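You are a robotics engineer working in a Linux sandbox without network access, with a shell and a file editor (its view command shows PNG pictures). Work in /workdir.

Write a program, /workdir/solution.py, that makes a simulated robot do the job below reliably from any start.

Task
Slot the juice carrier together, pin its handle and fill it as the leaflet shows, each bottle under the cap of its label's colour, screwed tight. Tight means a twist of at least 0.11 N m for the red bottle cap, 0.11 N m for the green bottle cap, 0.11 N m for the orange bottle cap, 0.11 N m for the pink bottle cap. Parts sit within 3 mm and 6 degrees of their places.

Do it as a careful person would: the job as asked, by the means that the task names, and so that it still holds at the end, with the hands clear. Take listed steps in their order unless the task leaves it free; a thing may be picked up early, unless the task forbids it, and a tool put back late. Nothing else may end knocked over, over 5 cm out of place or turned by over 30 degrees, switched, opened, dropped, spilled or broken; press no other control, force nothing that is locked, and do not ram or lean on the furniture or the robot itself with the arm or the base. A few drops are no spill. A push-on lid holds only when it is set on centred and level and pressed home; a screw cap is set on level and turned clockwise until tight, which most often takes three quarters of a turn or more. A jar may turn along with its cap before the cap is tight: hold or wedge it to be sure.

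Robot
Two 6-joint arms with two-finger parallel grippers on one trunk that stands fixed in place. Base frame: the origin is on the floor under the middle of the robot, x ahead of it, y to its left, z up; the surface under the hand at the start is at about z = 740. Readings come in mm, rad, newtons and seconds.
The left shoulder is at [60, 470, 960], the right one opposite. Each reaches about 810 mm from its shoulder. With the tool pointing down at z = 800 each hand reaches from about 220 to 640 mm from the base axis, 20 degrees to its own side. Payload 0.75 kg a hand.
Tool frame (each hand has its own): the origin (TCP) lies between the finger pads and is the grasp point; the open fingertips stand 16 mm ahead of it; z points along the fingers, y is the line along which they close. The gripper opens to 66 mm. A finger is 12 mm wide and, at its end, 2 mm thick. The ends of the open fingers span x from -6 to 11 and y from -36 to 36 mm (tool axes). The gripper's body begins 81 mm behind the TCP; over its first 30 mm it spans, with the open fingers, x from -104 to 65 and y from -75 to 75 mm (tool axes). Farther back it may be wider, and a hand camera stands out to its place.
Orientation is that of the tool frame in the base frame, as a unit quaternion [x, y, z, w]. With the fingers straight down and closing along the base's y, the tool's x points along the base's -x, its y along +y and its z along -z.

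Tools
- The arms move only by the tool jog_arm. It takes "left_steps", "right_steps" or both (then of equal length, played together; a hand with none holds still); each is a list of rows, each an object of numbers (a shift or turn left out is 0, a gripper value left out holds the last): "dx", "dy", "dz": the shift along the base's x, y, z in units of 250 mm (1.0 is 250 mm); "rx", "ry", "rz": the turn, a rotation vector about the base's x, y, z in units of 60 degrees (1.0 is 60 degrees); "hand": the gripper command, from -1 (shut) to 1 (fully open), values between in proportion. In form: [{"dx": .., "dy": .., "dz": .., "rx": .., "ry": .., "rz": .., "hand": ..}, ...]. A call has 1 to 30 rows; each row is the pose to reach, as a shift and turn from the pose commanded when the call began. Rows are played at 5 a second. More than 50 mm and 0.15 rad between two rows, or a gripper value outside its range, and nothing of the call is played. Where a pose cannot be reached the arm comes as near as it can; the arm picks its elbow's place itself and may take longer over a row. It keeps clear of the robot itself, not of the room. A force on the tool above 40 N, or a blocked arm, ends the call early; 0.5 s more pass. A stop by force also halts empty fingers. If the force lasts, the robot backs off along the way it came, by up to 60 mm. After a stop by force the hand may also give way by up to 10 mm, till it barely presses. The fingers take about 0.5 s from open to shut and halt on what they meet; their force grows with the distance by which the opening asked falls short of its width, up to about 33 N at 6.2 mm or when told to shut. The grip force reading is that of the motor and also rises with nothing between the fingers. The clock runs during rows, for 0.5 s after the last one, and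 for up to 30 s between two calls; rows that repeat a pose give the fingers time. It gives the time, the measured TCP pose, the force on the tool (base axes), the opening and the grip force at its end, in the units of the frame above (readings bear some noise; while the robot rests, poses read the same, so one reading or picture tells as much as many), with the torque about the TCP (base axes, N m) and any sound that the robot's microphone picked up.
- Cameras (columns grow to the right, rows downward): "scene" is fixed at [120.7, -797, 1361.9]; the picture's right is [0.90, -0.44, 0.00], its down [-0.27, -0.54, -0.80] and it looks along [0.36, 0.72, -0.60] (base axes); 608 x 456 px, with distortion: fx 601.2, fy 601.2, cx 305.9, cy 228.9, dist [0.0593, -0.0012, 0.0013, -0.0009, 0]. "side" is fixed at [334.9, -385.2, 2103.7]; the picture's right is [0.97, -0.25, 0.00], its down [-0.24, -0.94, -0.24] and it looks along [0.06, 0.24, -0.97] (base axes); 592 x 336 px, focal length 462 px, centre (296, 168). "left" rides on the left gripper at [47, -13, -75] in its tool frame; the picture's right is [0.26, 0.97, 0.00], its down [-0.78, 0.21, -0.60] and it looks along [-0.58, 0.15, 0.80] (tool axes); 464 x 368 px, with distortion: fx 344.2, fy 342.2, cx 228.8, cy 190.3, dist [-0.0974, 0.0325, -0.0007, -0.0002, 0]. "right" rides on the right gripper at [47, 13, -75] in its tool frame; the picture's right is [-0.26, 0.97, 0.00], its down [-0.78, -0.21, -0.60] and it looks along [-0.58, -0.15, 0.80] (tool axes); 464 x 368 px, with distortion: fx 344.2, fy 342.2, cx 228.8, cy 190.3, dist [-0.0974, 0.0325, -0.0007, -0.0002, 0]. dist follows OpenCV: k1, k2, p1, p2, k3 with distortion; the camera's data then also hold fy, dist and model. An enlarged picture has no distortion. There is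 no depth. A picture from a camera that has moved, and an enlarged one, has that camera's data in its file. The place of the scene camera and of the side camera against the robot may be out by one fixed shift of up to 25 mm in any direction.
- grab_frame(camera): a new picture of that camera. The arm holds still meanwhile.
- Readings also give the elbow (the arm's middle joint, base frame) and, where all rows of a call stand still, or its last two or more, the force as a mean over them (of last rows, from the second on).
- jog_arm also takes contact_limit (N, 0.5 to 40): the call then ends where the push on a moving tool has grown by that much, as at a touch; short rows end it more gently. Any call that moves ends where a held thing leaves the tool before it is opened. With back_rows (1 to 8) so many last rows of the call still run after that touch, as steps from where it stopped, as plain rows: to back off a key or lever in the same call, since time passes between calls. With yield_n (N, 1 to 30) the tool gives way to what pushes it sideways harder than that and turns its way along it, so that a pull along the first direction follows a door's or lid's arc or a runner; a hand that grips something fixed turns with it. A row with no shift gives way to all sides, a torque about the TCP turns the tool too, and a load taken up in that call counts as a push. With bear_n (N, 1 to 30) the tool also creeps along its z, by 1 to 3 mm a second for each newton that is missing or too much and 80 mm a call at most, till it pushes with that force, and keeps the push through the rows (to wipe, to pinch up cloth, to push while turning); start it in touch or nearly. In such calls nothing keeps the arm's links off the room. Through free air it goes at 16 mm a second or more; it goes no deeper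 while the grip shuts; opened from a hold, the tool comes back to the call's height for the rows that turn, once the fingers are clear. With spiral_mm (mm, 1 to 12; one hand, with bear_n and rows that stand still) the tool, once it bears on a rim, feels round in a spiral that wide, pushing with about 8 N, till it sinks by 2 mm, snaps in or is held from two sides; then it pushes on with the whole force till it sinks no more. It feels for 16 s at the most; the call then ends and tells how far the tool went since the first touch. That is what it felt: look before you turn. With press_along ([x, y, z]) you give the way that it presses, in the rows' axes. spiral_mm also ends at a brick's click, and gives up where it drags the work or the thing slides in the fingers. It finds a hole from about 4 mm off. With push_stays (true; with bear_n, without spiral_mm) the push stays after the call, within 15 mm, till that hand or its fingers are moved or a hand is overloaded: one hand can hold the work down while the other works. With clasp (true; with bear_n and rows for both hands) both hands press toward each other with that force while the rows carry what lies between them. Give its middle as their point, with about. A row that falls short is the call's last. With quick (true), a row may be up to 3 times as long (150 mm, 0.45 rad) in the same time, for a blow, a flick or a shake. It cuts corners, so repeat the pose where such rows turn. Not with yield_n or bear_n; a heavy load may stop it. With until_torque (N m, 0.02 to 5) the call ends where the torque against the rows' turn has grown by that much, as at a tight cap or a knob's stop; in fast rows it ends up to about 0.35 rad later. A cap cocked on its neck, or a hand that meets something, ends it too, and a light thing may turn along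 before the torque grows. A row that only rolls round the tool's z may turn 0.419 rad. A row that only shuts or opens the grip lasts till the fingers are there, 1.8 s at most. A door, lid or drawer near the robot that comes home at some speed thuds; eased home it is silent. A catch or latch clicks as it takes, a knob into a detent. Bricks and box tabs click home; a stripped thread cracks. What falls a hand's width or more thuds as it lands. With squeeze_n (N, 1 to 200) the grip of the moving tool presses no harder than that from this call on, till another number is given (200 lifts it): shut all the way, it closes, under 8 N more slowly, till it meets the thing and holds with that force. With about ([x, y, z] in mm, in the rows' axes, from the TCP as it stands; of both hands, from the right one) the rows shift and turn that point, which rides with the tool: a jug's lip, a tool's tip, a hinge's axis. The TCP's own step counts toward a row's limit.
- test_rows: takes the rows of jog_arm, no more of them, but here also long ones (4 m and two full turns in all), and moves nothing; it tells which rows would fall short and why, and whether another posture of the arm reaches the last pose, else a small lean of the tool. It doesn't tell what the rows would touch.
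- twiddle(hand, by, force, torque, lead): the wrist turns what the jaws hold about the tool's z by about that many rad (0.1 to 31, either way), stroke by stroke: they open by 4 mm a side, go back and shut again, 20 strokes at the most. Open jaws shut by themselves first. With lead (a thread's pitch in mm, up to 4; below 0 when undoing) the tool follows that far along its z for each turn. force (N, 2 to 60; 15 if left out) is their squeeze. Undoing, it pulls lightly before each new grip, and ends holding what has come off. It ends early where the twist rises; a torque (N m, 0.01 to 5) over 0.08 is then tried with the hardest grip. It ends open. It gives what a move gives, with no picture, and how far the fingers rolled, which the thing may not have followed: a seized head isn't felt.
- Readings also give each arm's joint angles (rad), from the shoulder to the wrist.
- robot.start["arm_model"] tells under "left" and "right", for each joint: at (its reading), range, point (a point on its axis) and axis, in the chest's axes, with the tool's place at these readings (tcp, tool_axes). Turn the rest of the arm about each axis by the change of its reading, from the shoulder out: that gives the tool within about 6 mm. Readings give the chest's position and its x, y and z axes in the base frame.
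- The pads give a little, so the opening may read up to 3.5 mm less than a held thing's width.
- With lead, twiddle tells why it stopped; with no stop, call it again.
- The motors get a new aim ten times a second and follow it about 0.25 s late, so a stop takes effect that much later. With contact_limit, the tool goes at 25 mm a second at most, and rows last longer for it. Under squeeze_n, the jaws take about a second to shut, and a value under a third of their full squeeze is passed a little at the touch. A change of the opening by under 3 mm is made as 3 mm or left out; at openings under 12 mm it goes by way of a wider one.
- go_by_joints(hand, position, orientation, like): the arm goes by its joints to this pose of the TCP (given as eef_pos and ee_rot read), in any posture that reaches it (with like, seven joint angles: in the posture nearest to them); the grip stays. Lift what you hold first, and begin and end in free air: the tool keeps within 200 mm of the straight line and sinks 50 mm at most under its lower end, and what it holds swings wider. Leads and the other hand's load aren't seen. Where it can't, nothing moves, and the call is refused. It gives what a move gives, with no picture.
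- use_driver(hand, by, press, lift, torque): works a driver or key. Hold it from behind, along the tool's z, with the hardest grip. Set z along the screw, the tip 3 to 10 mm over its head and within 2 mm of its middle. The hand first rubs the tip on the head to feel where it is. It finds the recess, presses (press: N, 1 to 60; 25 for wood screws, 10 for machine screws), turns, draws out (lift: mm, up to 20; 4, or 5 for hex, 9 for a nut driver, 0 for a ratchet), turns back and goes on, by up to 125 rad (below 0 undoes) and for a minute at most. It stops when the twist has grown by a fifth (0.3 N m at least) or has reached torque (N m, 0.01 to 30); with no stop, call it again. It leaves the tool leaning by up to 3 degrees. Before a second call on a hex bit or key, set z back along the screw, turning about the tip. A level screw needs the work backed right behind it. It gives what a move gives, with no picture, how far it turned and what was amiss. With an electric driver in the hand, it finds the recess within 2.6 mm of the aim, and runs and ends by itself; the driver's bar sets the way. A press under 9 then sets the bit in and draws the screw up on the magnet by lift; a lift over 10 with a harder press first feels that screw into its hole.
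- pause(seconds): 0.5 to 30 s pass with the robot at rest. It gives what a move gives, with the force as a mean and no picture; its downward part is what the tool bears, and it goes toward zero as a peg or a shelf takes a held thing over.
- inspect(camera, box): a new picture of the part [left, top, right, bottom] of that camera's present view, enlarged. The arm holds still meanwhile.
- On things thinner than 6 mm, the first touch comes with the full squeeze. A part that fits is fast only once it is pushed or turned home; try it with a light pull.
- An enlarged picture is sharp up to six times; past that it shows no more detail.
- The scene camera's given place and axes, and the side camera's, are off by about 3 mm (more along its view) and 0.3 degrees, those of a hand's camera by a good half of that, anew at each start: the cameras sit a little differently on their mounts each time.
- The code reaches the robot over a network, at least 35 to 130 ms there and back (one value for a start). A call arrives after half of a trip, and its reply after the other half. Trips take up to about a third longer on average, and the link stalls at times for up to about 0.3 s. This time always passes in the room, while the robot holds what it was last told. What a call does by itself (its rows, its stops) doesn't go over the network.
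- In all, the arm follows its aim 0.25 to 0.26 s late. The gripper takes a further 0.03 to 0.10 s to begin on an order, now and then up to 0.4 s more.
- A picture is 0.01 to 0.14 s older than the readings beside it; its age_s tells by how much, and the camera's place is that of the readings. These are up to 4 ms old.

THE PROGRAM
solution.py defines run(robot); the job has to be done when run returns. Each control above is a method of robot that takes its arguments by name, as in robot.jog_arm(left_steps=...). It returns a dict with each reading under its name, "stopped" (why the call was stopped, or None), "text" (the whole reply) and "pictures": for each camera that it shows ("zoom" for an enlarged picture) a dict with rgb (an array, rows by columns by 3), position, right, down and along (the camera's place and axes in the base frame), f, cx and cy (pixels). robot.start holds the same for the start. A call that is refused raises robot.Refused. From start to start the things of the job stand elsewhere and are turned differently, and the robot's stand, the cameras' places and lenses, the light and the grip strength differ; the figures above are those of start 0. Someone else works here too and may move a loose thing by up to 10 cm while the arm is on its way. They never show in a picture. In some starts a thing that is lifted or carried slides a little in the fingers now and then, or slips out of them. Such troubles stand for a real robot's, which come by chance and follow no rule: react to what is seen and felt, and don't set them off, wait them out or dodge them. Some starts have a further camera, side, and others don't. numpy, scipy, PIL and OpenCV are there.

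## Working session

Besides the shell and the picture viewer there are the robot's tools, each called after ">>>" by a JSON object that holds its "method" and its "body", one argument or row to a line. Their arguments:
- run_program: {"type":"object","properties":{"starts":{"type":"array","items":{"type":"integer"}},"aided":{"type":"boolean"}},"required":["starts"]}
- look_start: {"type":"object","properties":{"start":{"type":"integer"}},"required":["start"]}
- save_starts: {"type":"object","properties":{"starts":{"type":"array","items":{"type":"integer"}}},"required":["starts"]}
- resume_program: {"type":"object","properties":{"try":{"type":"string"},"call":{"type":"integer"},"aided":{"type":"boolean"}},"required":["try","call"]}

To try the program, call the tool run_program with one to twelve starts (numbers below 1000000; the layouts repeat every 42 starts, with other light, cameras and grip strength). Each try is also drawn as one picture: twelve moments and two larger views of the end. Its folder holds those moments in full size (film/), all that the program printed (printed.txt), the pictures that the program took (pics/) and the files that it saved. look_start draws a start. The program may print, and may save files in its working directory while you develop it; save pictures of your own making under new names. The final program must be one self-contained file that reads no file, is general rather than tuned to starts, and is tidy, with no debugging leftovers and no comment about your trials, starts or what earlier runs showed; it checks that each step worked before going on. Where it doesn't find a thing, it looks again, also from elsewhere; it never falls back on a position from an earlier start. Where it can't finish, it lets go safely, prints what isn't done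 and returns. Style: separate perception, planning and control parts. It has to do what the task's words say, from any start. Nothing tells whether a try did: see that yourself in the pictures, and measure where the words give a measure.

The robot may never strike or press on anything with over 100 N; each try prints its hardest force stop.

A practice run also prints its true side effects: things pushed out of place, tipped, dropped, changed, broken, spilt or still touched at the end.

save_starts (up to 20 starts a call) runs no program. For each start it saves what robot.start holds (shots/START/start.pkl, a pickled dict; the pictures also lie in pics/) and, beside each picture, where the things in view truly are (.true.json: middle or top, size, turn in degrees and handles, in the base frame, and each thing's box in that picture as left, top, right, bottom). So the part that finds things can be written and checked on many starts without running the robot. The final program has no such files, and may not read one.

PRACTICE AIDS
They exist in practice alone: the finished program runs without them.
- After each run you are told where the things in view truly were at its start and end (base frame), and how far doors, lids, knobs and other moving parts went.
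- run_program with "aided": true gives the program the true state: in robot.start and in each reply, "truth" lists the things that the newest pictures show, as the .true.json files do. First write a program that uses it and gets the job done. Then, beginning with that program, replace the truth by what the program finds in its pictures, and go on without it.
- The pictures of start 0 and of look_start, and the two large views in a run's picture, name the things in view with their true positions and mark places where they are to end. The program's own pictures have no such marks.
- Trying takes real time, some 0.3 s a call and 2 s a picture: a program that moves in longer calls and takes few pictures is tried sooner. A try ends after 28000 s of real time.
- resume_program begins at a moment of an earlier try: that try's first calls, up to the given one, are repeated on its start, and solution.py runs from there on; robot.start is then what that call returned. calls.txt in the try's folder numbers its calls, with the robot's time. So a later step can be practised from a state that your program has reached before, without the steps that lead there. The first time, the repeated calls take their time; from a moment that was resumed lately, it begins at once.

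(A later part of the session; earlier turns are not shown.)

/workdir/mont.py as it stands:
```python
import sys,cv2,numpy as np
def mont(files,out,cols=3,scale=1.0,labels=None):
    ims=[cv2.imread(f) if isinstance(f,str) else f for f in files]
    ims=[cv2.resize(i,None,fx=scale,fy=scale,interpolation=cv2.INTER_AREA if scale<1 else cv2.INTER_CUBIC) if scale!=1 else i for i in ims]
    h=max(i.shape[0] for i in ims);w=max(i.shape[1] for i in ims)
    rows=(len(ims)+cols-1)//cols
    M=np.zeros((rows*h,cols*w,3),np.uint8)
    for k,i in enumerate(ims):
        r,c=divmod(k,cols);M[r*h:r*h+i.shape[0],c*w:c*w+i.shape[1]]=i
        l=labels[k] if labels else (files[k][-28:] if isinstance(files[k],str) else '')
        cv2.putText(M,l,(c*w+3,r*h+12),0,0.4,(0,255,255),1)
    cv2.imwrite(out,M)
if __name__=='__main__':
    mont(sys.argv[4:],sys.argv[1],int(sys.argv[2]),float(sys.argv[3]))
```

View /workdir/v/a.png

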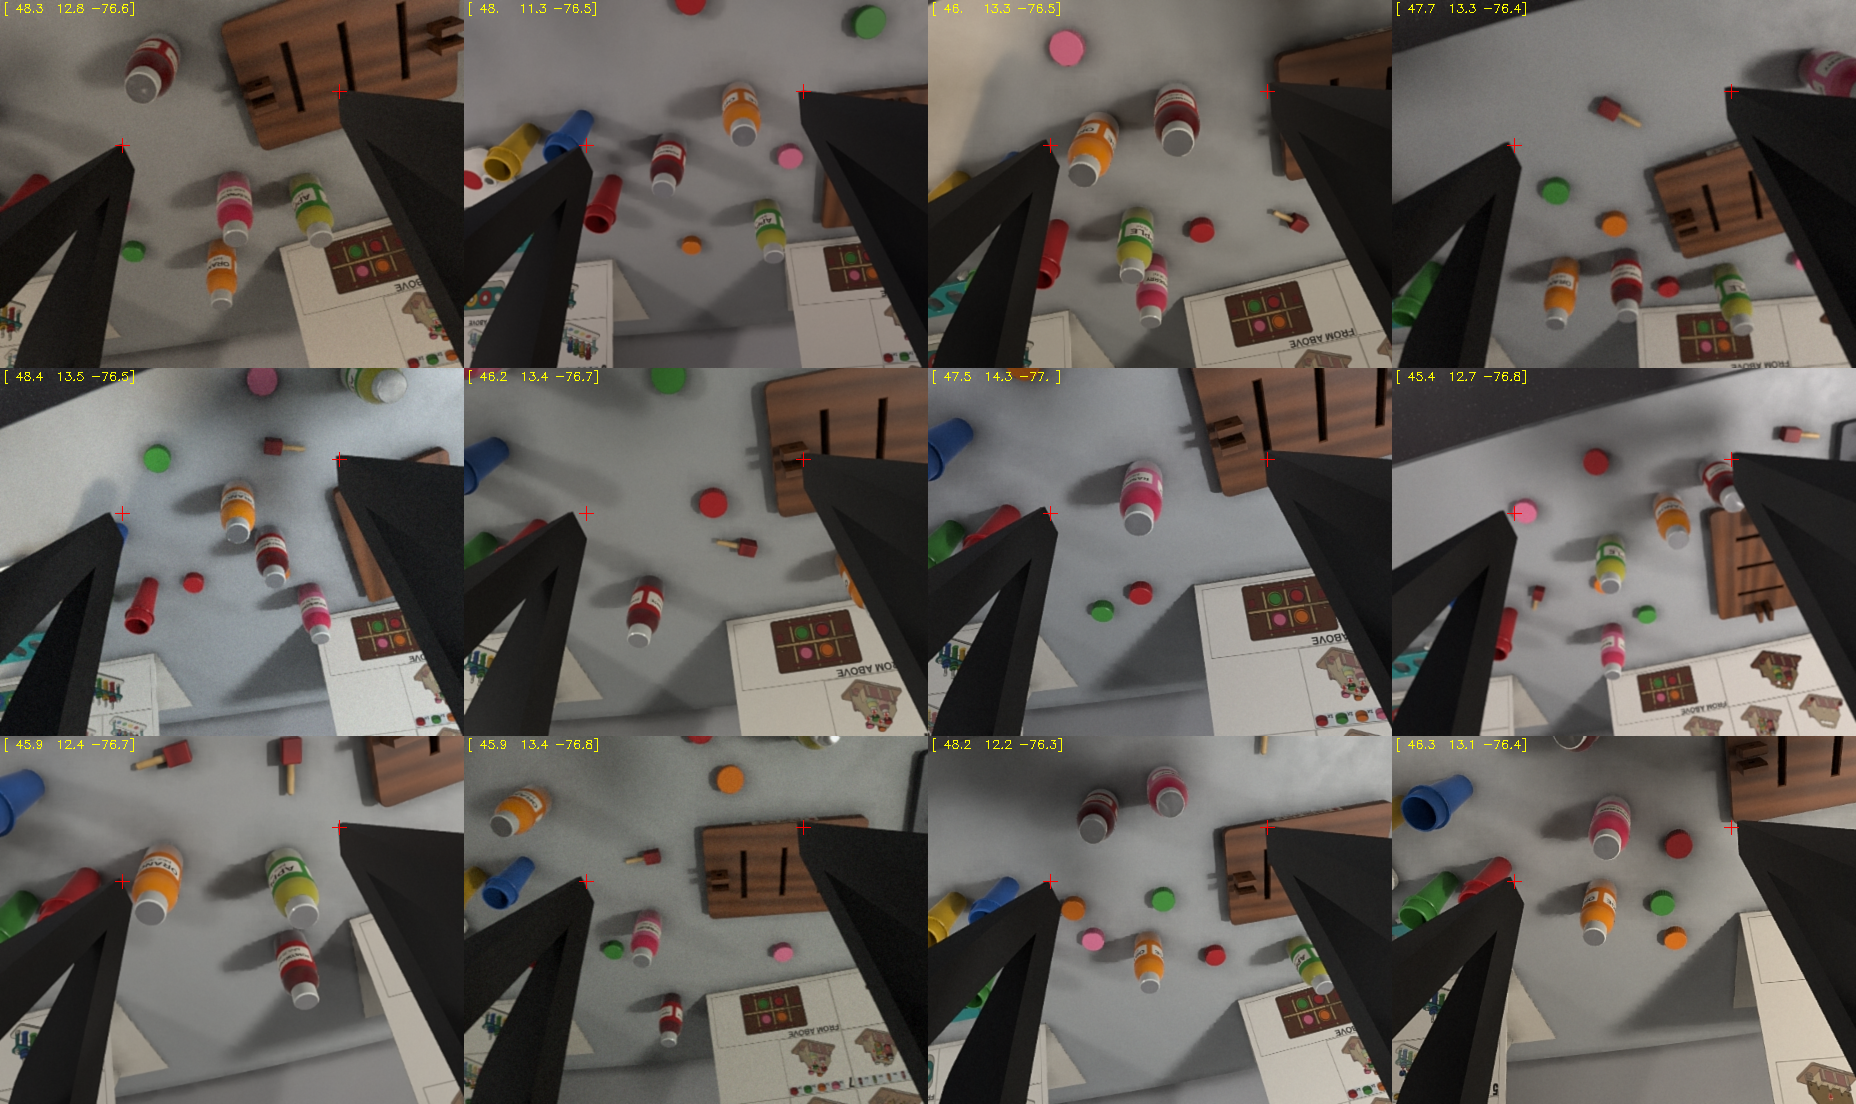

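```bash
cd /workdir; mkdir -p exp; cat > exp/base.py <<'E'
import numpy as np, pickle, time
from scipy.spatial.transform import Rotation as Rot
def Rz(a):
    c,s=np.cos(a),np.sin(a);return np.array([[c,-s,0],[s,c,0],[0,0,1.]])
def Ry(a):
    c,s=np.cos(a),np.sin(a);return np.array([[c,0,s],[0,1,0],[-s,0,c]])
def Rx(a):
    c,s=np.cos(a),np.sin(a);return np.array([[1,0,0],[0,c,-s],[0,s,c]])
def pose(R,p):
    T=np.eye(4);T[:3,:3]=R;T[:3,3]=p;return T
def inv(T):
    return pose(T[:3,:3].T,-T[:3,:3].T@T[:3,3])
def rv(v): return Rot.from_rotvec(v).as_matrix()
def lg(R): return Rot.from_matrix(R).as_rotvec()
DOWN=np.diag([-1.,1,-1])
SG={'left':-1,'right':1}
LO=np.array([-3.05433,-1.81514,0.03491,-3.05433,-1.8326,-3.05433]);HI=np.array([3.05433,1.22173,3.10669,3.05433,2.19911,3.05433])
def fk(h,q):
    s=SG[h];A=Rz(s*q[0]);W=np.array([60,-470*s,960.])+A@(Ry(q[1])@[59.55,0,300]+Ry(q[1]+q[2])@[0,0,300.])
    R=A@Ry(q[1]+q[2])@Rz(s*q[3])@Ry(q[4])@Rz(s*q[5]);return pose(R,W+R[:,2]*199.8)
def ik(h,T):
    s=SG[h];W=T[:3,3]-T[:3,2]*199.8-np.array([60,-470*s,960.]);az=np.arctan2(W[1],W[0]);r=np.hypot(W[0],W[1]);d=np.linalg.norm(W)
    a=np.hypot(59.55,300);b=300.
    if d>a+b-1: return None
    up=np.arctan2(r,W[2])-np.arccos((a*a+d*d-b*b)/(2*a*d));fo=np.arctan2(r,W[2])+np.arccos((b*b+d*d-a*a)/(2*b*d))
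    q2=up-np.arctan2(59.55,300);M=(Rz(az)@Ry(fo)).T@T[:3,:3]
    q=np.array([s*az,q2,fo-q2,s*np.arctan2(M[1,2],M[0,2]),np.arccos(M[2,2]),s*np.arctan2(M[2,1],-M[2,0])])
    return q if np.all(q>LO+.03) and np.all(q<HI-.03) else None
def q6(r,h): return np.array(r[h+'_joint angles'])[[0,1,3,4,5,6]]
def rd(r,h): return pose(Rot.from_quat(r[h+'_ee_rot']).as_matrix(),r[h+'_eef_pos'])
def mount(h):
    s=SG[h];rt=np.array([-.2564*s,.9666,0]);al=np.array([-.5762,-.1531*s,.8028]);al/=np.linalg.norm(al);rt-=al*(rt@al);rt/=np.linalg.norm(rt)
    return pose(np.c_[rt,np.cross(al,rt),al],[47,12.6*s,-76.55])
class Bot:
    def __init__(s,robot):
        s.robot=robot;s.r=robot.start;s.cmd={h:rd(s.r,h) for h in SG};s.log=[]
    def joints(s,h,T):
        q=ik(h,T)
        s.r=s.robot.go_by_joints(hand=h,position=list(map(float,T[:3,3])),orientation=list(map(float,Rot.from_matrix(T[:3,:3]).as_quat())),like=[float(x) for x in np.insert(q,2,0)]);s.cmd[h]=T.copy()
    def line(s,h,T,step=30,hold=0,hand=None,rstep=.14,**kw):
        C=s.cmd[h];d=T[:3,3]-C[:3,3];w=lg(T[:3,:3]@C[:3,:3].T)
        n=int(max(1,np.ceil(np.linalg.norm(d)/step),np.ceil(np.linalg.norm(w)/rstep)))
        rows=[]
        for k in list(range(1,n+1))+[n]*hold:
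            v=np.r_[d/250,w/np.radians(60)]*k/n;row=dict(zip(('dx','dy','dz','rx','ry','rz'),map(float,v)))
            if hand is not None: row['hand']=hand
            rows.append(row)
        s.r=s.robot.jog_arm(**{h+'_steps':rows},**kw);s.cmd[h]=T.copy()
        if s.r['stopped']: print('stopped',s.r['stopped'])
        return s.r
    def shift(s,h,d,**kw):
        T=s.cmd[h].copy();T[:3,3]+=d;return s.line(h,T,**kw)
    def grip(s,h,v,n=4,**kw): return s.line(h,s.cmd[h],hold=n-1,hand=v,**kw)
    def snap(s,cam,box=None,tag=''):
        r=s.robot.grab_frame(camera=cam) if box is None else s.robot.inspect(camera=cam,box=[int(b) for b in box])
        p=dict(r['pictures'][cam if box is None else 'zoom']);p.update(cam=cam,tag=tag,r={k:v for k,v in s.r.items() if k not in('pictures','text','arm_model')},cmd={h:s.cmd[h].copy() for h in SG},truth=r.get('truth'))
        s.log.append(p);return p
    def save(s): pickle.dump(s.log,open('log.pkl','wb'))
    def show(s,h,t=''):
        r=s.r;print(t,r['time_s'],r[h+'_eef_pos'],'err',(rd(r,h)[:3,3]-s.cmd[h][:3,3]).round(1),np.degrees(lg(rd(r,h)[:3,:3]@s.cmd[h][:3,:3].T)).round(1),'F',r[h+'_ft_force'],'M',r[h+'_moment'],'w',r[h+'_gripper_width'],r[h+'_gripper_force'],r['stopped'],[l for l in r['text'].split('\n') if not l.startswith(('left_','right_','chest','time_s','left joints','right joints'))])
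E
cat > exp/e1.py <<'E'
def run(robot):
    b=Bot(robot);rng=np.random.default_rng(1)
    tr={t['name']:t for t in robot.start['truth']};F=np.array(tr['carrier floor']['centre']);F[2]=752
    park={h:pose(Rz(SG[h]*.5)@DOWN,[300,-SG[h]*400,1020]) for h in SG}
    b.snap('scene');b.snap('left');b.snap('right')
    for h in SG: b.joints(h,park[h])
    for h in SG:
        Ts=[]
        while len(Ts)<36:
            R=rv(np.r_[rng.uniform(-.6,.6,2),0])@Rz(rng.uniform(-2.2,2.2))@DOWN
            C=pose(R,[0,0,0])@mount(h);d=rng.uniform(230,380)
            u=np.array([rng.uniform(-.2,.2),rng.uniform(-.32,-.15),1]);u/=np.linalg.norm(u)
            T=pose(R,F-C[:3,:3]@u*d-C[:3,3]);q=ik(h,T)
            if q is None or T[2,3]<910 or T[0,3]>F[0]+70 or T[0,3]<200 or abs(q[3])>1.3 or q[4]<.4 or (C[:3,:3]@u)[2]>-.6: continue
            Ts.append((q,T))
        q=ik(h,park[h])
        while Ts:
            i=int(np.argmin([np.abs(a-q).sum() for a,_ in Ts]));q,T=Ts.pop(i)
            try: b.joints(h,T)
            except robot.Refused as e: print('refused',e);continue
            b.r=robot.pause(seconds=.5);b.show(h);b.snap(h)
            if len(Ts)%3==0: b.snap(h,[100,0,360,206],'z')
        b.joints(h,park[h])
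    b.save()
E
cat exp/base.py exp/e1.py > solution.py; python3 -c "
import sys;sys.path.insert(0,'exp')
from base import *
st=pickle.load(open('shots/0/start.pkl','rb'))
for h in SG: print(fk(h,q6(st,h))-rd(st,h), ik(h,rd(st,h))-q6(st,h))"
```

```text
[[ 1.00645966e-05  8.43385798e-06 -1.49299913e-03 -3.61323609e-01]
 [-8.43398403e-06  7.36657028e-06 -5.33488508e-04 -1.98502548e-01]
 [ 1.49085331e-03 -5.39456252e-04  2.69800526e-06 -1.62656348e-01]
 [ 0.00000000e+00  0.00000000e+00  0.00000000e+00  0.00000000e+00]] [-0.00021958 -0.00012179 -0.00036245 -0.00158301  0.00022704 -0.00042614]
[[ 6.23644701e-06 -9.94394978e-04 -1.70356131e-04 -5.19870710e-02]
 [-1.00554595e-03  7.35423636e-06  1.26004246e-03  3.40998392e-01]
 [ 1.74028318e-04  1.27090299e-03 -1.01174778e-05  2.37502788e-01]
 [ 0.00000000e+00  0.00000000e+00  0.00000000e+00  0.00000000e+00]] [-1.99195786e-04 -1.36867613e-05  8.28181045e-04 -1.08081184e-03
 -1.20266076e-04  9.74038995e-04]
```

>>> {"method": "run_program", "body": {
  "starts": [11],
  "aided": true
}}

```text
start 11: the program ran to its end; ended at 204 s after 247 calls; force stops 0; side effects: none; picture: runs/005_start11/film.png
truly, at the start (base frame, mm): carrier floor middle [370.0, 49.0, 762.0], turned -92.0 degrees; cross board middle [328.0, 294.0, 775.0], turned -87.0 degrees; cross board middle [362.0, 296.0, 775.0], turned -87.0 degrees; cross board middle [396.0, 297.0, 775.0], turned -87.0 degrees; side board middle [430.0, 299.0, 770.0], turned -87.0 degrees; side board middle [464.0, 300.0, 770.0], turned -87.0 degrees; handle board middle [498.0, 302.0, 814.0], turned -87.0 degrees; locking pin middle [262.0, -114.0, 748.0], turned -131.0 degrees; locking pin middle [232.0, 134.0, 748.0], turned -92.0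 degrees; pomegranate juice bottle middle [301.0, -178.0, 788.0], turned 109.0 degrees; apple juice bottle middle [512.0, 98.0, 788.0], turned -169.0 degrees; orange juice bottle middle [489.0, -219.0, 788.0], turned -115.0 degrees; raspberry juice bottle middle [396.0, -177.0, 788.0], turned -52.0 degrees; red bottle cap middle [447.0, -115.0, 747.0], turned -19.0 degrees; green bottle cap middle [520.0, -148.0, 747.0], turned -144.0 degrees; orange bottle cap middle [580.0, -142.0, 747.0], turned 58.0 degrees
truly, at the end (base frame, mm): carrier floor middle [370.0, 49.0, 762.0], turned -92.0 degrees; cross board middle [328.0, 294.0, 775.0], turned -87.0 degrees; cross board middle [362.0, 296.0, 775.0], turned -87.0 degrees; cross board middle [396.0, 297.0, 775.0], turned -87.0 degrees; side board middle [430.0, 299.0, 770.0], turned -87.0 degrees; side board middle [464.0, 300.0, 770.0], turned -87.0 degrees; handle board middle [498.0, 302.0, 814.0], turned -87.0 degrees; locking pin middle [262.0, -114.0, 748.0], turned -131.0 degrees; locking pin middle [232.0, 134.0, 748.0], turned -92.0 degrees; pomegranate juice bottle middle [301.0, -178.0, 788.0], turned 109.0 degrees; apple juice bottle middle [512.0, 98.0, 788.0], turned -169.0 degrees; orange juice bottle middle [489.0, -219.0, 788.0], turned -115.0 degrees; raspberry juice bottle middle [396.0, -177.0, 788.0], turned -52.0 degrees; red bottle cap middle [447.0, -115.0, 747.0], turned -19.0 degrees; green bottle cap middle [520.0, -148.0, 747.0], turned -144.0 degrees; orange bottle cap middle [580.0, -142.0, 747.0], turned 58.0 degrees
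09, 0.0, 0.02] w 66.0 0.0 None []
 149.0 [317.2, -124.6, 967.3] err [ -0.3  -0.2 -12.5] [-1.3  0.9  0.1] F [6.4, 6.1, -2.0] M [0.04, -0.27, -0.11] w 66.0 0.0 None []
 151.8 [340.7, -120.6, 955.2] err [ -2.2  -2.8 -11.5] [-1.2  1.3 -0.2] F [1.9, 1.3, -0.7] M [-0.15, 0.28, -0.02] w 66.0 0.1 None []
 154.1 [366.6, -121.0, 962.9] err [-1.9 -2.5 -7.1] [-0.6  0.4  0. ] F [-8.4, -6.5, -2.2] M [0.13, -0.33, -0.09] w 66.0 0.1 None []
 156.7 [380.7, -90.2, 933.2] err [-1.8 -3.  -7.3] [-0.8  0.5 -0.2] F [-9.9, -9.2, -1.7] M [0.17, -0.21, -0.07] w 66.0 0.0 None []
 159.4 [401.0, -110.6, 963.8] err [-0.5 -2.5 -7.7] [-1.   0.5 -0.1] F [-12.9, -8.6, -2.5] M [0.08, -0.31, -0.1] w 66.0 0.0 None []
 162.0 [377.9, -50.0, 943.1] err [-2.1 -1.4 -7.5] [-0.7  0.7  0.3] F [-4.4, -5.2, 0.3] M [-0.15, 0.3, 0.06] w 66.0 0.0 None []
 164.7 [321.8, 23.2, 920.7] err [ -1.9  -1.2 -13.7] [-1.4  1.   0.3] F [5.1, 13.4, 2.8] M [-0.25, 0.16, -0.05] w 66.0 0.1 None []
 167.8 [258.9, 87.9, 895.6] err [ -1.1  -2.2 -15.9] [-1.9  0.5  0.1] F [3.2, 11.1, 1.9] M [-0.28, 0.14, -0.05] w 66.0 0.1 None []
 170.8 [397.8, -37.5, 963.2] err [  0.7  -1.8 -22.1] [-1.9  1.4  0.1] F [19.1, 16.0, 1.7] M [-0.27, 0.1, 0.2] w 66.0 0.1 None []
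 173.5 [304.6, -19.8, 953.8] err [ -0.9  -0.4 -17.9] [-1.9  1.4 -0.2] F [10.4, 14.2, 0.9] M [-0.18, 0.3, 0.07] w 66.0 0.0 None []
 176.0 [315.8, 0.5, 944.1] err [-3.4 -3.1 -8.8] [-1.4  1.  -0.2] F [-6.6, -11.4, -1.3] M [-0.19, 0.21, 0.06] w 66.0 0.0 None []
 179.0 [324.3, 52.4, 937.4] err [ -0.1  -1.8 -22.5] [-2.4  1.2 -0.1] F [7.8, 14.9, -0.5] M [-0.23, 0.22, 0.01] w 66.0 0.1 None []
 181.6 [288.9, 68.0, 908.9] err [-0.8 -1.4 -6.2] [-0.6  0.4  0. ] F [0.9, 2.2, 3.1] M [-0.21, 0.17, -0.12] w 66.0 0.0 None []
 184.2 [214.6, 56.7, 948.0] err [ -1.7   0.1 -19.4] [-1.9  0.5  0.3] F [2.3, 13.9, -1.5] M [0.24, 0.16, 0.18] w 66.0 0.0 None []
 186.7 [299.9, 27.5, 906.0] err [  0.2  -2.8 -19.2] [-2.1  0.9 -0.6] F [3.9, 12.2, -3.8] M [-0.31, -0.06, -0.12] w 66.0 0.0 None []
 190.0 [232.6, 116.4, 974.1] err [ 0.2 -1.4 -9.2] [-1.2  0.2  0. ] F [-3.6, -20.7, -4.3] M [0.29, -0.14, 0.1] w 66.0 0.1 None []
 194.8 [239.9, -6.6, 944.5] err [ -0.6  -1.3 -17.8] [-1.9  0.4 -0.2] F [2.5, 18.3, -0.6] M [-0.15, 0.12, -0.16] w 66.0 0.0 None []
 197.3 [238.7, -26.1, 979.0] err [ -1.1   0.4 -15.2] [-2.   0.5  0. ] F [1.3, 14.6, 0.4] M [-0.29, -0.03, -0.16] w 66.0 0.1 None []
 201.3 [291.4, 38.4, 949.3] err [-1.9 -1.  -6. ] [-0.6  0.7 -0.3] F [-0.4, 0.8, 3.9] M [-0.19, 0.09, -0.15] w 66.0 0.0 None []
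```

```bash
cd /workdir; ls runs/005_start11; cat > ld.py <<'E'
import pickle,sys,cv2,numpy as np
sys.path.insert(0,'/workdir/exp')
from mont import mont
def load(run): 
    import glob
    return pickle.load(open(glob.glob(f'/workdir/runs/{run:03d}_*/log.pkl')[0],'rb'))
def bgr(p): return np.ascontiguousarray(p['rgb'][:,:,::-1])
E
python3 - <<'E'
from ld import *
L=load(5);print(len(L))
idx=[i for i,p in enumerate(L) if p['tag']=='z'][::2]
mont([bgr(L[i]) for i in idx],'v/a.png',4,1,[str(i) for i in idx])
print(L[4]['truth'][:1] if L[4]['truth'] else None)
E
```

```text
calls.txt
film
film.png
log.pkl
pics
printed.txt
solution.py
99
[{'name': 'carrier floor', 'centre': [370.0, 49.0, 762.0], 'size': [204.0, 136.0, 44.0], 'yaw': -92.0, 'tilt': 0, 'foot_top_z': [740.0, 784.0]}]
```

View /workdir/v/a.png

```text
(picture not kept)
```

```bash
cd /workdir; cat > exp/vis.py <<'E'
import cv2
from base import *
def apply(T,P): return P@T[:3,:3].T+T[:3,3]
def twist(x): return pose(rv(x[3:6]),x[:3])
def flat(x,y,yaw,z=740.): return pose(Rz(yaw),[x,y,z])
class View:
    def __init__(s,p):
        s.rgb=p['rgb'];s.h,s.w=s.rgb.shape[:2];s.f=np.array([p['f'],p.get('fy',p['f'])]);s.c=np.array([p['cx'],p['cy']])-OFF
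        s.dist=np.array(p['dist'],float) if p.get('dist') is not None else np.zeros(5)
        U,_,V=np.linalg.svd(np.c_[p['right'],p['down'],p['along']]);s.T=pose(U@V,p['position'])
        s.img=cv2.GaussianBlur(np.log(s.rgb.astype(np.float32)+20),(0,0),.6)
    def px(s,P):
        u=P[:,:2]/np.maximum(P[:,2:],1e-3);k1,k2,p1,p2,k3=s.dist;r=np.minimum((u*u).sum(1,keepdims=True),2);x,y=u[:,:1],u[:,1:]
        return (u*(1+r*(k1+r*(k2+r*k3)))+np.c_[2*p1*x*y+p2*(r+2*x*x),p1*(r+2*y*y)+2*p2*x*y])*s.f+s.c
    def ray(s,uv):
        K=np.array([[s.f[0],0,s.c[0]],[0,s.f[1],s.c[1]],[0,0,1]]);u=cv2.undistortPoints(np.array(uv,float).reshape(-1,1,2),K,s.dist)[:,0];return np.c_[u,np.ones(len(u))]
OFF=0.5
def box(x0,x1,y0,y1,z0,z1):
    return np.array([[-1,0,0,-x0],[1,0,0,x1],[0,-1,0,-y0],[0,1,0,y1],[0,0,-1,-z0],[0,0,1,z1]],float)
class Part:
    def __init__(s): s.rows=[];s.solids=[]
    def edge(s,a,b,n1,n2,w=1.,step=3.,margin=1.):
        a,b=np.array(a,float),np.array(b,float);L=np.linalg.norm(b-a);d=(b-a)/L;m=min(margin,L/3);n=max(1,int(round((L-2*m)/step)))
        for t in (np.arange(n)+.5)/n*(L-2*m)+m: s.rows.append(np.r_[a+t*d,d,n1,n2,w])
    def done(s):
        A=np.array(s.rows);s.P,s.D,s.N1,s.N2,s.W=A[:,:3],A[:,3:6],A[:,6:9],A[:,9:12],A[:,12];return s
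def hidden(P,eye,solids):
    out=np.zeros(len(P),bool);D=eye-P
    for S in solids:
        num=(S[:,3]-.15)-P@S[:,:3].T;den=D@S[:,:3].T;t=num/np.where(np.abs(den)<1e-9,1e-9,den)
        out|=np.maximum(np.where(den<=-1e-9,t,-9).max(1),0)<np.minimum(np.where(den>-1e-9,t,9).min(1),1)
    return out
def visible(view,part,T,mask=None):
    eye=inv(T)[:3,3];V=eye-part.P;V/=np.linalg.norm(V,axis=1,keepdims=True);a=(V*part.N1).sum(1);b=(V*part.N2).sum(1)
    Pc=apply(T,part.P);u=view.px(Pc)
    ok=(np.maximum(a,b)>0)&(Pc[:,2]>20)&(u>3).all(1)&(u[:,0]<view.w-4)&(u[:,1]<view.h-4)
    i=np.flatnonzero(ok);i=i[~hidden(part.P[i],eye,part.solids)]
    if mask is not None: i=i[mask[u[i,1].astype(int),u[i,0].astype(int)]==0]
    return i
def search(view,u,n,R):
    t=np.arange(-R-1,R+1.01,.5);tg=np.c_[-n[:,1],n[:,0]];prof=0
    for k in(-1.5,0,1.5):
        G=(u+k*tg)[:,None]+t[None,:,None]*n[:,None];G=G.astype(np.float32);prof=prof+cv2.remap(view.img,G[...,0],G[...,1],cv2.INTER_LINEAR,borderMode=cv2.BORDER_REPLICATE)/3
    g=prof[:,2:]-prof[:,:-2];m=g.mean(2,keepdims=True);g=np.sqrt(m[...,0]**2+4*((g-m)**2).mean(2));t=t[1:-1]
    pk=(g[:,1:-1]>g[:,:-2])&(g[:,1:-1]>=g[:,2:]);den=g[:,:-2]-2*g[:,1:-1]+g[:,2:];off=t[1:-1]+.25*(g[:,:-2]-g[:,2:])/np.minimum(den,-1e-9)
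    st=np.where(pk,g[:,1:-1],0);k=np.argsort(-st,1)[:,:4];return np.take_along_axis(np.where(pk,off,0),k,1),np.take_along_axis(st,k,1)
def fit1(view,part,T,radii=(12,8,5,3,2,2),mask=None,prior=None):
    T0=T.copy();c=apply(T,part.P).mean(0)
    for R in radii:
        i=visible(view,part,T,mask)
        if len(i)<10: return T,None
        P=apply(T,part.P[i]);u=view.px(P);d=view.px(P+.1*part.D[i]@T[:3,:3].T)-u;d/=np.linalg.norm(d,axis=1,keepdims=True)+1e-9;n=np.c_[-d[:,1],d[:,0]]
        off,st=search(view,u,n,R);st=st**2/(st**2+.04**2)*(st/(st.max(1,keepdims=True)+1e-6))**.5
        for it in range(3):
            P=apply(T,part.P[i]);e=off-((view.px(P)-u)*n).sum(1,keepdims=True);sg=max(R/3,.5)
            w=st*np.exp(-.5*(e/sg)**2);w/=w.sum(1,keepdims=True)+.1;W=w.sum(1);r=(w*e).sum(1)/(W+1e-9);W=W*part.W[i]
            g=np.c_[n*view.f,-((n*view.f)*P[:,:2]).sum(1)/P[:,2]]/P[:,2:];J=np.c_[g,np.cross(P-c,g)]
            H=J.T@(J*W[:,None]);x=np.linalg.solve(H+np.diag([.01]*3+[100.]*3),J.T@(W*r))
            T=pose(np.eye(3),c)@twist(x)@pose(np.eye(3),-c)@T
    return T,dict(i=i,W=W,r=r,H=H,J=J,n=n,u=u,frac=(W/part.W[i]>.5).mean(),rms=np.sqrt((W*r*r).sum()/W.sum()))
def draw(view,part,T,im=None,k=2,col=(0,255,0),mask=None):
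    if im is None: im=cv2.resize(np.ascontiguousarray(view.rgb[:,:,::-1]),None,fx=k,fy=k,interpolation=cv2.INTER_CUBIC)
    for u in view.px(apply(T,part.P[visible(view,part,T,mask)])): cv2.circle(im,tuple(np.round((u+.5)*k-.5).astype(int)),0 if k<2 else 1,col,-1)
    return im
X,Y,Z=np.eye(3)
def floor_model(g):
    m=Part();L,Wd,Hh=g['L'],g['W'],g['H']
    for s in(-1,1):
        m.edge([-L+8,s*Wd,Hh],[L-8,s*Wd,Hh],Z,s*Y);m.edge([s*L,-Wd+8,Hh],[s*L,Wd-8,Hh],Z,s*X)
    for c in(-g['p'],0,g['p']):
        for s in(-1,1):
            a,b,ch=g['sw'],g['sl'],g['ch']
            m.edge([c+s*(a+ch),-b,Hh],[c+s*(a+ch),b,Hh],Z,Z,step=3)
            m.edge([c-a,s*(b+ch),Hh],[c+a,s*(b+ch),Hh],Z,Z,step=1.5)
    for s in(-1,1):
        for t in(-1,1):
            x=sorted([s*g['x0'],s*g['x1']]);y=sorted([t*g['y0'],t*g['y1']]);m.solids.append(box(*x,*y,0,g['ph']))
            for xx,sx in zip(x,(-1,1)):
                for yy,sy in zip(y,(-1,1)): m.edge([xx,yy,Hh],[xx,yy,g['ph']-3],sx*X,sy*Y)
            m.edge([x[0],t*g['y1'],g['ph']],[x[1],t*g['y1'],g['ph']],Z,t*Y)
    return m.done()
G0=dict(L=102,W=68,H=12,p=48,sw=3.2,sl=35,ch=1,x0=72,x1=96,y0=3.5,y1=11,ph=44)
E
python3 - <<'E'
from ld import *
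from vis import *
import json
c=json.load(open('runs/003_start0/pics/006_zoom.json'));c['rgb']=cv2.imread('runs/003_start0/pics/006_zoom.png')[:,:,::-1];v=View(c)
F=inv(flat(427,-112,np.radians(-86)))@v.T
def bp(uv,z):
    d=v.ray(uv)@F[:3,:3].T;return (F[:3,3]+d*((z-F[2,3])/d[:,2:])).round(1)
print(bp([(162,168),(310,120),(217,236),(369,186),(274,309),(432,254),(55,128),(315,47),(553,288),(262,412)],12))
print(bp([(167,54),(180,48),(200,75),(190,80),(200,42),(212,38),(236,62),(224,68)],44))
L=load(5);m=floor_model(G0);ims=[]
for i in(3,7,20,40,55,75):
    v=View(L[i]);T=inv(v.T)@flat(370,49,np.radians(-92));ims.append(draw(v,m,T,k=1))
mont(ims,'v/a.png',3,1)
E
```

```text
[[-42.3 -50.3  12. ]
 [-39.8  20.6  12. ]
 [  9.5 -50.3  12. ]
 [ 12.9  20.   12. ]
 [ 60.6 -51.1  12. ]
 [ 63.9  20.2  12. ]
 [-91.1 -78.4  12. ]
 [-86.8  49.1  12. ]
 [106.1  51.2  12. ]
 [108.9 -82.1  12. ]]
[[-75.3 -29.8  44. ]
 [-76.5 -22.9  44. ]
 [-54.4 -24.3  44. ]
 [-53.3 -29.6  44. ]
 [-76.1 -13.4  44. ]
 [-76.1  -7.6  44. ]
 [-55.   -6.7  44. ]
 [-53.7 -13.2  44. ]]
```

View /workdir/v/a.png

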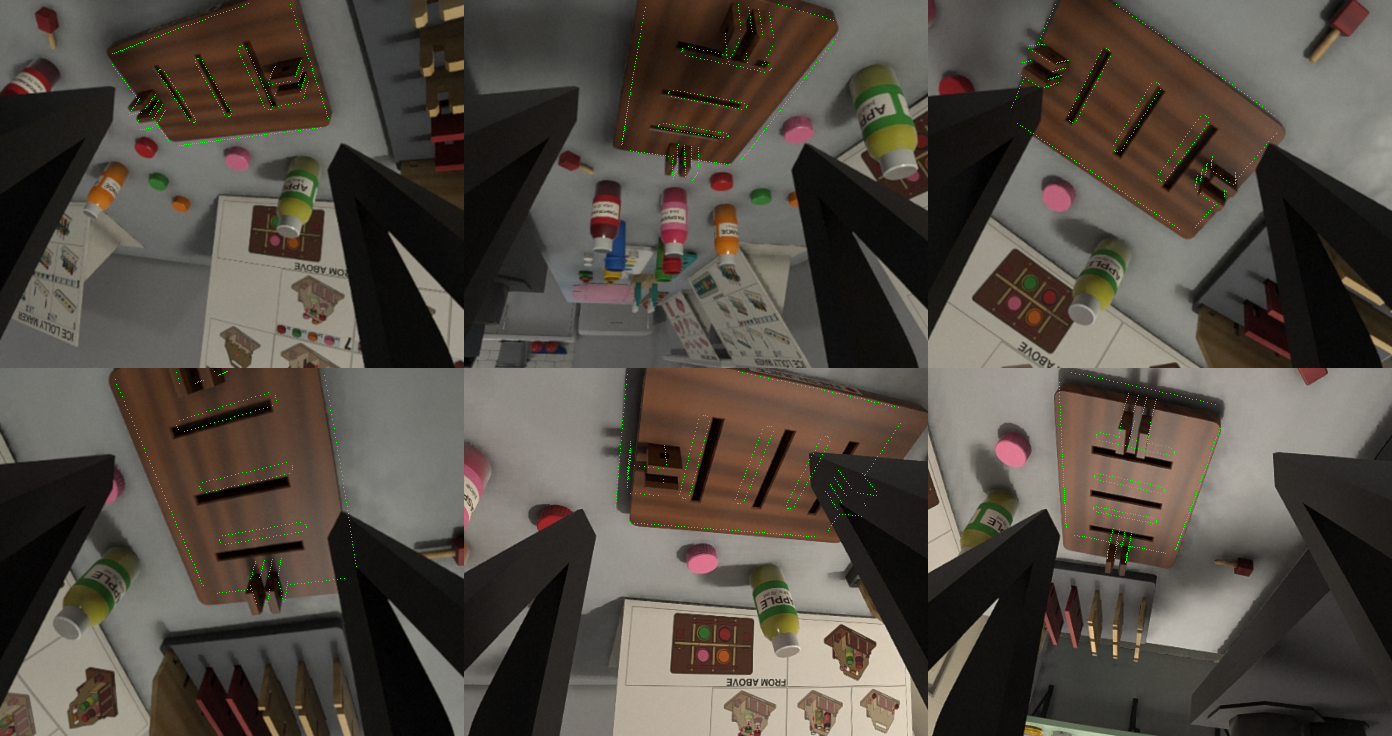

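```bash
cd /workdir; cat >> exp/vis.py <<'E'
def omaps(view,blur=2):
    gx=cv2.Sobel(view.img,cv2.CV_32F,1,0,scale=1/8);gy=cv2.Sobel(view.img,cv2.CV_32F,0,1,scale=1/8)
    def dot(a,b): ma,mb=a.mean(2),b.mean(2);return ma*mb+4*((a*b).mean(2)-ma*mb)
    xx,yy,xy=dot(gx,gx),dot(gy,gy),dot(gx,gy);e=xx+yy;s=1/(e+.03**2);C,S=(xx-yy)*s,2*xy*s;out=[]
    for a in np.arange(8)*np.pi/8:
        m=np.maximum(C*np.cos(2*a)+S*np.sin(2*a),0).astype(np.float32)**2;out.append(cv2.GaussianBlur(cv2.dilate(m,np.ones((3,3))),(0,0),blur))
    return np.array(out)
def coarse(view,part,T,R=40,mask=None,turns=(-.06,-.03,0,.03,.06),scales=(.96,1,1.04)):
    M=omaps(view);M=M if mask is None else M*(mask==0);M=np.pad(M,((0,0),(R+30,R+30),(R+30,R+30)));i=visible(view,part,T,mask);c=apply(T,part.P[i]).mean(0);best=(-1,)
    for a in turns:
      for sc in scales:
        Tt=pose(np.eye(3),c*sc)@pose(rv(a*c/np.linalg.norm(c)),0)@pose(np.eye(3),-c)@T
        P=apply(Tt,part.P[i]);u=view.px(P);d=view.px(P+.1*part.D[i]@Tt[:3,:3].T)-u;k=np.round((np.arctan2(d[:,1],d[:,0])+np.pi/2)/(np.pi/8)).astype(int)%8;u=np.round(u).astype(int)+30
        S=sum(M[kk,y:y+2*R+1,x:x+2*R+1] for kk,(x,y) in zip(k,u))/len(u);y,x=np.unravel_index(S.argmax(),S.shape)
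        if S[y,x]>best[0]: best=(S[y,x],Tt,x-R,y-R)
    sc,Tt,x,y=best;u=view.px(c[None])[0];a,b=view.ray([u,u+[x,y]]);a/=np.linalg.norm(a);b/=np.linalg.norm(b)
    return pose(rv(np.cross(a,b)),0)@Tt,sc
E
cat > t1.py <<'E'
from ld import *
from vis import *
L=load(5);g=dict(G0,p=52,x0=66,x1=90,y1=10,sl=35)
masks={h:cv2.dilate((np.percentile([p['rgb'].max(2) for p in L if p['cam']==h and not p['tag']],90,axis=0)<75).astype(np.uint8),np.ones((9,9))) for h in SG}
D=[]
m=floor_model(g)
for k,p in enumerate(L[3:],3):
    v=View(p);T=inv(v.T)@flat(370,49,np.radians(-92))
    if p['tag']: T=D[-1][3];mask=None
    else: mask=masks[p['cam']];T,sc=coarse(v,m,T,mask=mask)
    T,o=fit1(v,m,T,(6,4,3,2,2),mask);D.append([k,v,mask,T,o])
keys=['L','W','p','sw','sl','x0','x1','y0','y1','ph']
for it in range(6):
    m=floor_model(g);H=np.zeros((len(keys),)*2);B=np.zeros(len(keys));dm=[]
    for key in keys:
        mm=floor_model(dict(g,**{key:g[key]+1e-4}));dm.append((mm.P-m.P)/1e-4 if len(mm.P)==len(m.P) else -(floor_model(dict(g,**{key:g[key]-1e-4})).P-m.P)/1e-4)
    for d in D:
        k,v,mask,T,o=d;T,o=fit1(v,m,T,(5,4,3) if it<3 else (3,2),mask);d[3:]=T,o
        if o['frac']<.5: continue
        A=np.c_[tuple((o['J'][:,:3]*(x[o['i']]@T[:3,:3].T)).sum(1) for x in dm)];W=o['W'][:,None];A=A-o['J']@np.linalg.solve(o['H'],o['J'].T@(W*A));H+=A.T@(W*A);B+=A.T@(W[:,0]*o['r'])
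    H[0,0]+=1e7;H[1,1]+=1e7;x=np.linalg.solve(H,B)
    for key,dx in zip(keys,x): g[key]+=dx
    print({k:round(float(v),2) for k,v in g.items()},np.mean([d[4]['frac'] for d in D]),np.mean([d[4]['rms'] for d in D]))
print([(d[0],round(d[4]['frac'],2)) for d in D])
mont([draw(d[1],m,d[3]) for d in D if d[0] in(14,54,62,78)],'v/a.png',2,1)
pickle.dump([(d[0],d[3],d[4]['frac']) for d in D],open('t1.pkl','wb'))
E
time python3 t1.py
```

```text
{'L': 102.0, 'W': 68.0, 'H': 12.0, 'p': 52.0, 'sw': 2.74, 'sl': 34.7, 'ch': 1.0, 'x0': 66.09, 'x1': 89.92, 'y0': 3.46, 'y1': 10.12, 'ph': 44.05} 0.9233923740761428 0.6650960383218959
{'L': 102.0, 'W': 68.0, 'H': 12.0, 'p': 51.95, 'sw': 2.53, 'sl': 34.44, 'ch': 1.0, 'x0': 66.17, 'x1': 89.84, 'y0': 3.43, 'y1': 10.24, 'ph': 44.06} 0.9281343009309083 0.5562978718310575
{'L': 102.0, 'W': 68.0, 'H': 12.0, 'p': 51.92, 'sw': 2.4, 'sl': 34.29, 'ch': 1.0, 'x0': 66.28, 'x1': 89.79, 'y0': 3.4, 'y1': 10.36, 'ph': 44.11} 0.9287051294625498 0.5223945900790479
{'L': 102.0, 'W': 68.0, 'H': 12.0, 'p': 51.94, 'sw': 2.29, 'sl': 34.24, 'ch': 1.0, 'x0': 66.35, 'x1': 89.76, 'y0': 3.39, 'y1': 10.45, 'ph': 44.18} 0.8787529134047422 0.44422772609746763
{'L': 102.0, 'W': 68.0, 'H': 12.0, 'p': 51.95, 'sw': 2.25, 'sl': 34.22, 'ch': 1.0, 'x0': 66.41, 'x1': 89.72, 'y0': 3.38, 'y1': 10.55, 'ph': 44.23} 0.8803773170273286 0.42829429506125866
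{'L': 102.0, 'W': 68.0, 'H': 12.0, 'p': 51.95, 'sw': 2.24, 'sl': 34.21, 'ch': 1.0, 'x0': 66.48, 'x1': 89.69, 'y0': 3.37, 'y1': 10.65, 'ph': 44.27} 0.8825946332263302 0.42410791620320215
[(3, np.float64(0.82)), (4, np.float64(0.78)), (5, np.float64(0.87)), (6, np.float64(0.79)), (7, np.float64(0.88)), (8, np.float64(0.93)), (9, np.float64(0.96)), (10, np.float64(0.92)), (11, np.float64(0.97)), (12, np.float64(0.84)), (13, np.float64(0.82)), (14, np.float64(0.85)), (15, np.float64(0.89)), (16, np.float64(0.91)), (17, np.float64(0.94)), (18, np.float64(0.83)), (19, np.float64(0.82)), (20, np.float64(0.85)), (21, np.float64(0.93)), (22, np.float64(0.87)), (23, np.float64(0.9)), (24, np.float64(0.89)), (25, np.float64(0.93)), (26, np.float64(0.9)), (27, np.float64(0.91)), (28, np.float64(0.86)), (29, np.float64(0.93)), (30, np.float64(0.86)), (31, np.float64(0.92)), (32, np.float64(0.95)), (33, np.float64(0.94)), (34, np.float64(0.91)), (35, np.float64(0.92)), (36, np.float64(0.96)), (37, np.float64(0.87)), (38, np.float64(0.76)), (39, np.float64(0.9)), (40, np.float64(0.89)), (41, np.float64(0.84)), (42, np.float64(0.82)), (43, np.float64(0.82)), (44, np.float64(0.85)), (45, np.float64(0.84)), (46, np.float64(0.83)), (47, np.float64(0.95)), (48, np.float64(0.88)), (49, np.float64(0.89)), (50, np.float64(0.8)), (51, np.float64(0.9)), (52, np.float64(0.95)), (53, np.float64(0.92)), (54, np.float64(0.84)), (55, np.float64(0.89)), (56, np.float64(0.92)), (57, np.float64(0.86)), (58, np.float64(0.83)), (59, np.float64(0.81)), (60, np.float64(0.93)), (61, np.float64(0.84)), (62, np.float64(0.81)), (63, np.float64(0.91)), (64, np.float64(0.95)), (65, np.float64(0.93)), (66, np.float64(0.86)), (67, np.float64(0.96)), (68, np.float64(0.95)), (69, np.float64(0.92)), (70, np.float64(0.86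)), (71, np.float64(0.86)), (72, np.float64(0.9)), (73, np.float64(0.94)), (74, np.float64(0.87)), (75, np.float64(0.96)), (76, np.float64(0.95)), (77, np.float64(0.92)), (78, np.float64(0.88)), (79, np.float64(0.94)), (80, np.float64(0.95)), (81, np.float64(0.81)), (82, np.float64(0.85)), (83, np.float64(0.84)), (84, np.float64(0.92)), (85, np.float64(0.9)), (86, np.float64(0.85)), (87, np.float64(0.83)), (88, np.float64(0.88)), (89, np.float64(0.89)), (90, np.float64(0.85)), (91, np.float64(0.88)), (92, np.float64(0.83)), (93, np.float64(0.88)), (94, np.float64(0.86)), (95, np.float64(0.86)), (96, np.float64(0.89)), (97, np.float64(0.87)), (98, np.float64(0.81))]
real	0m10.975s
user	0m10.752s
sys	0m0.323s
```

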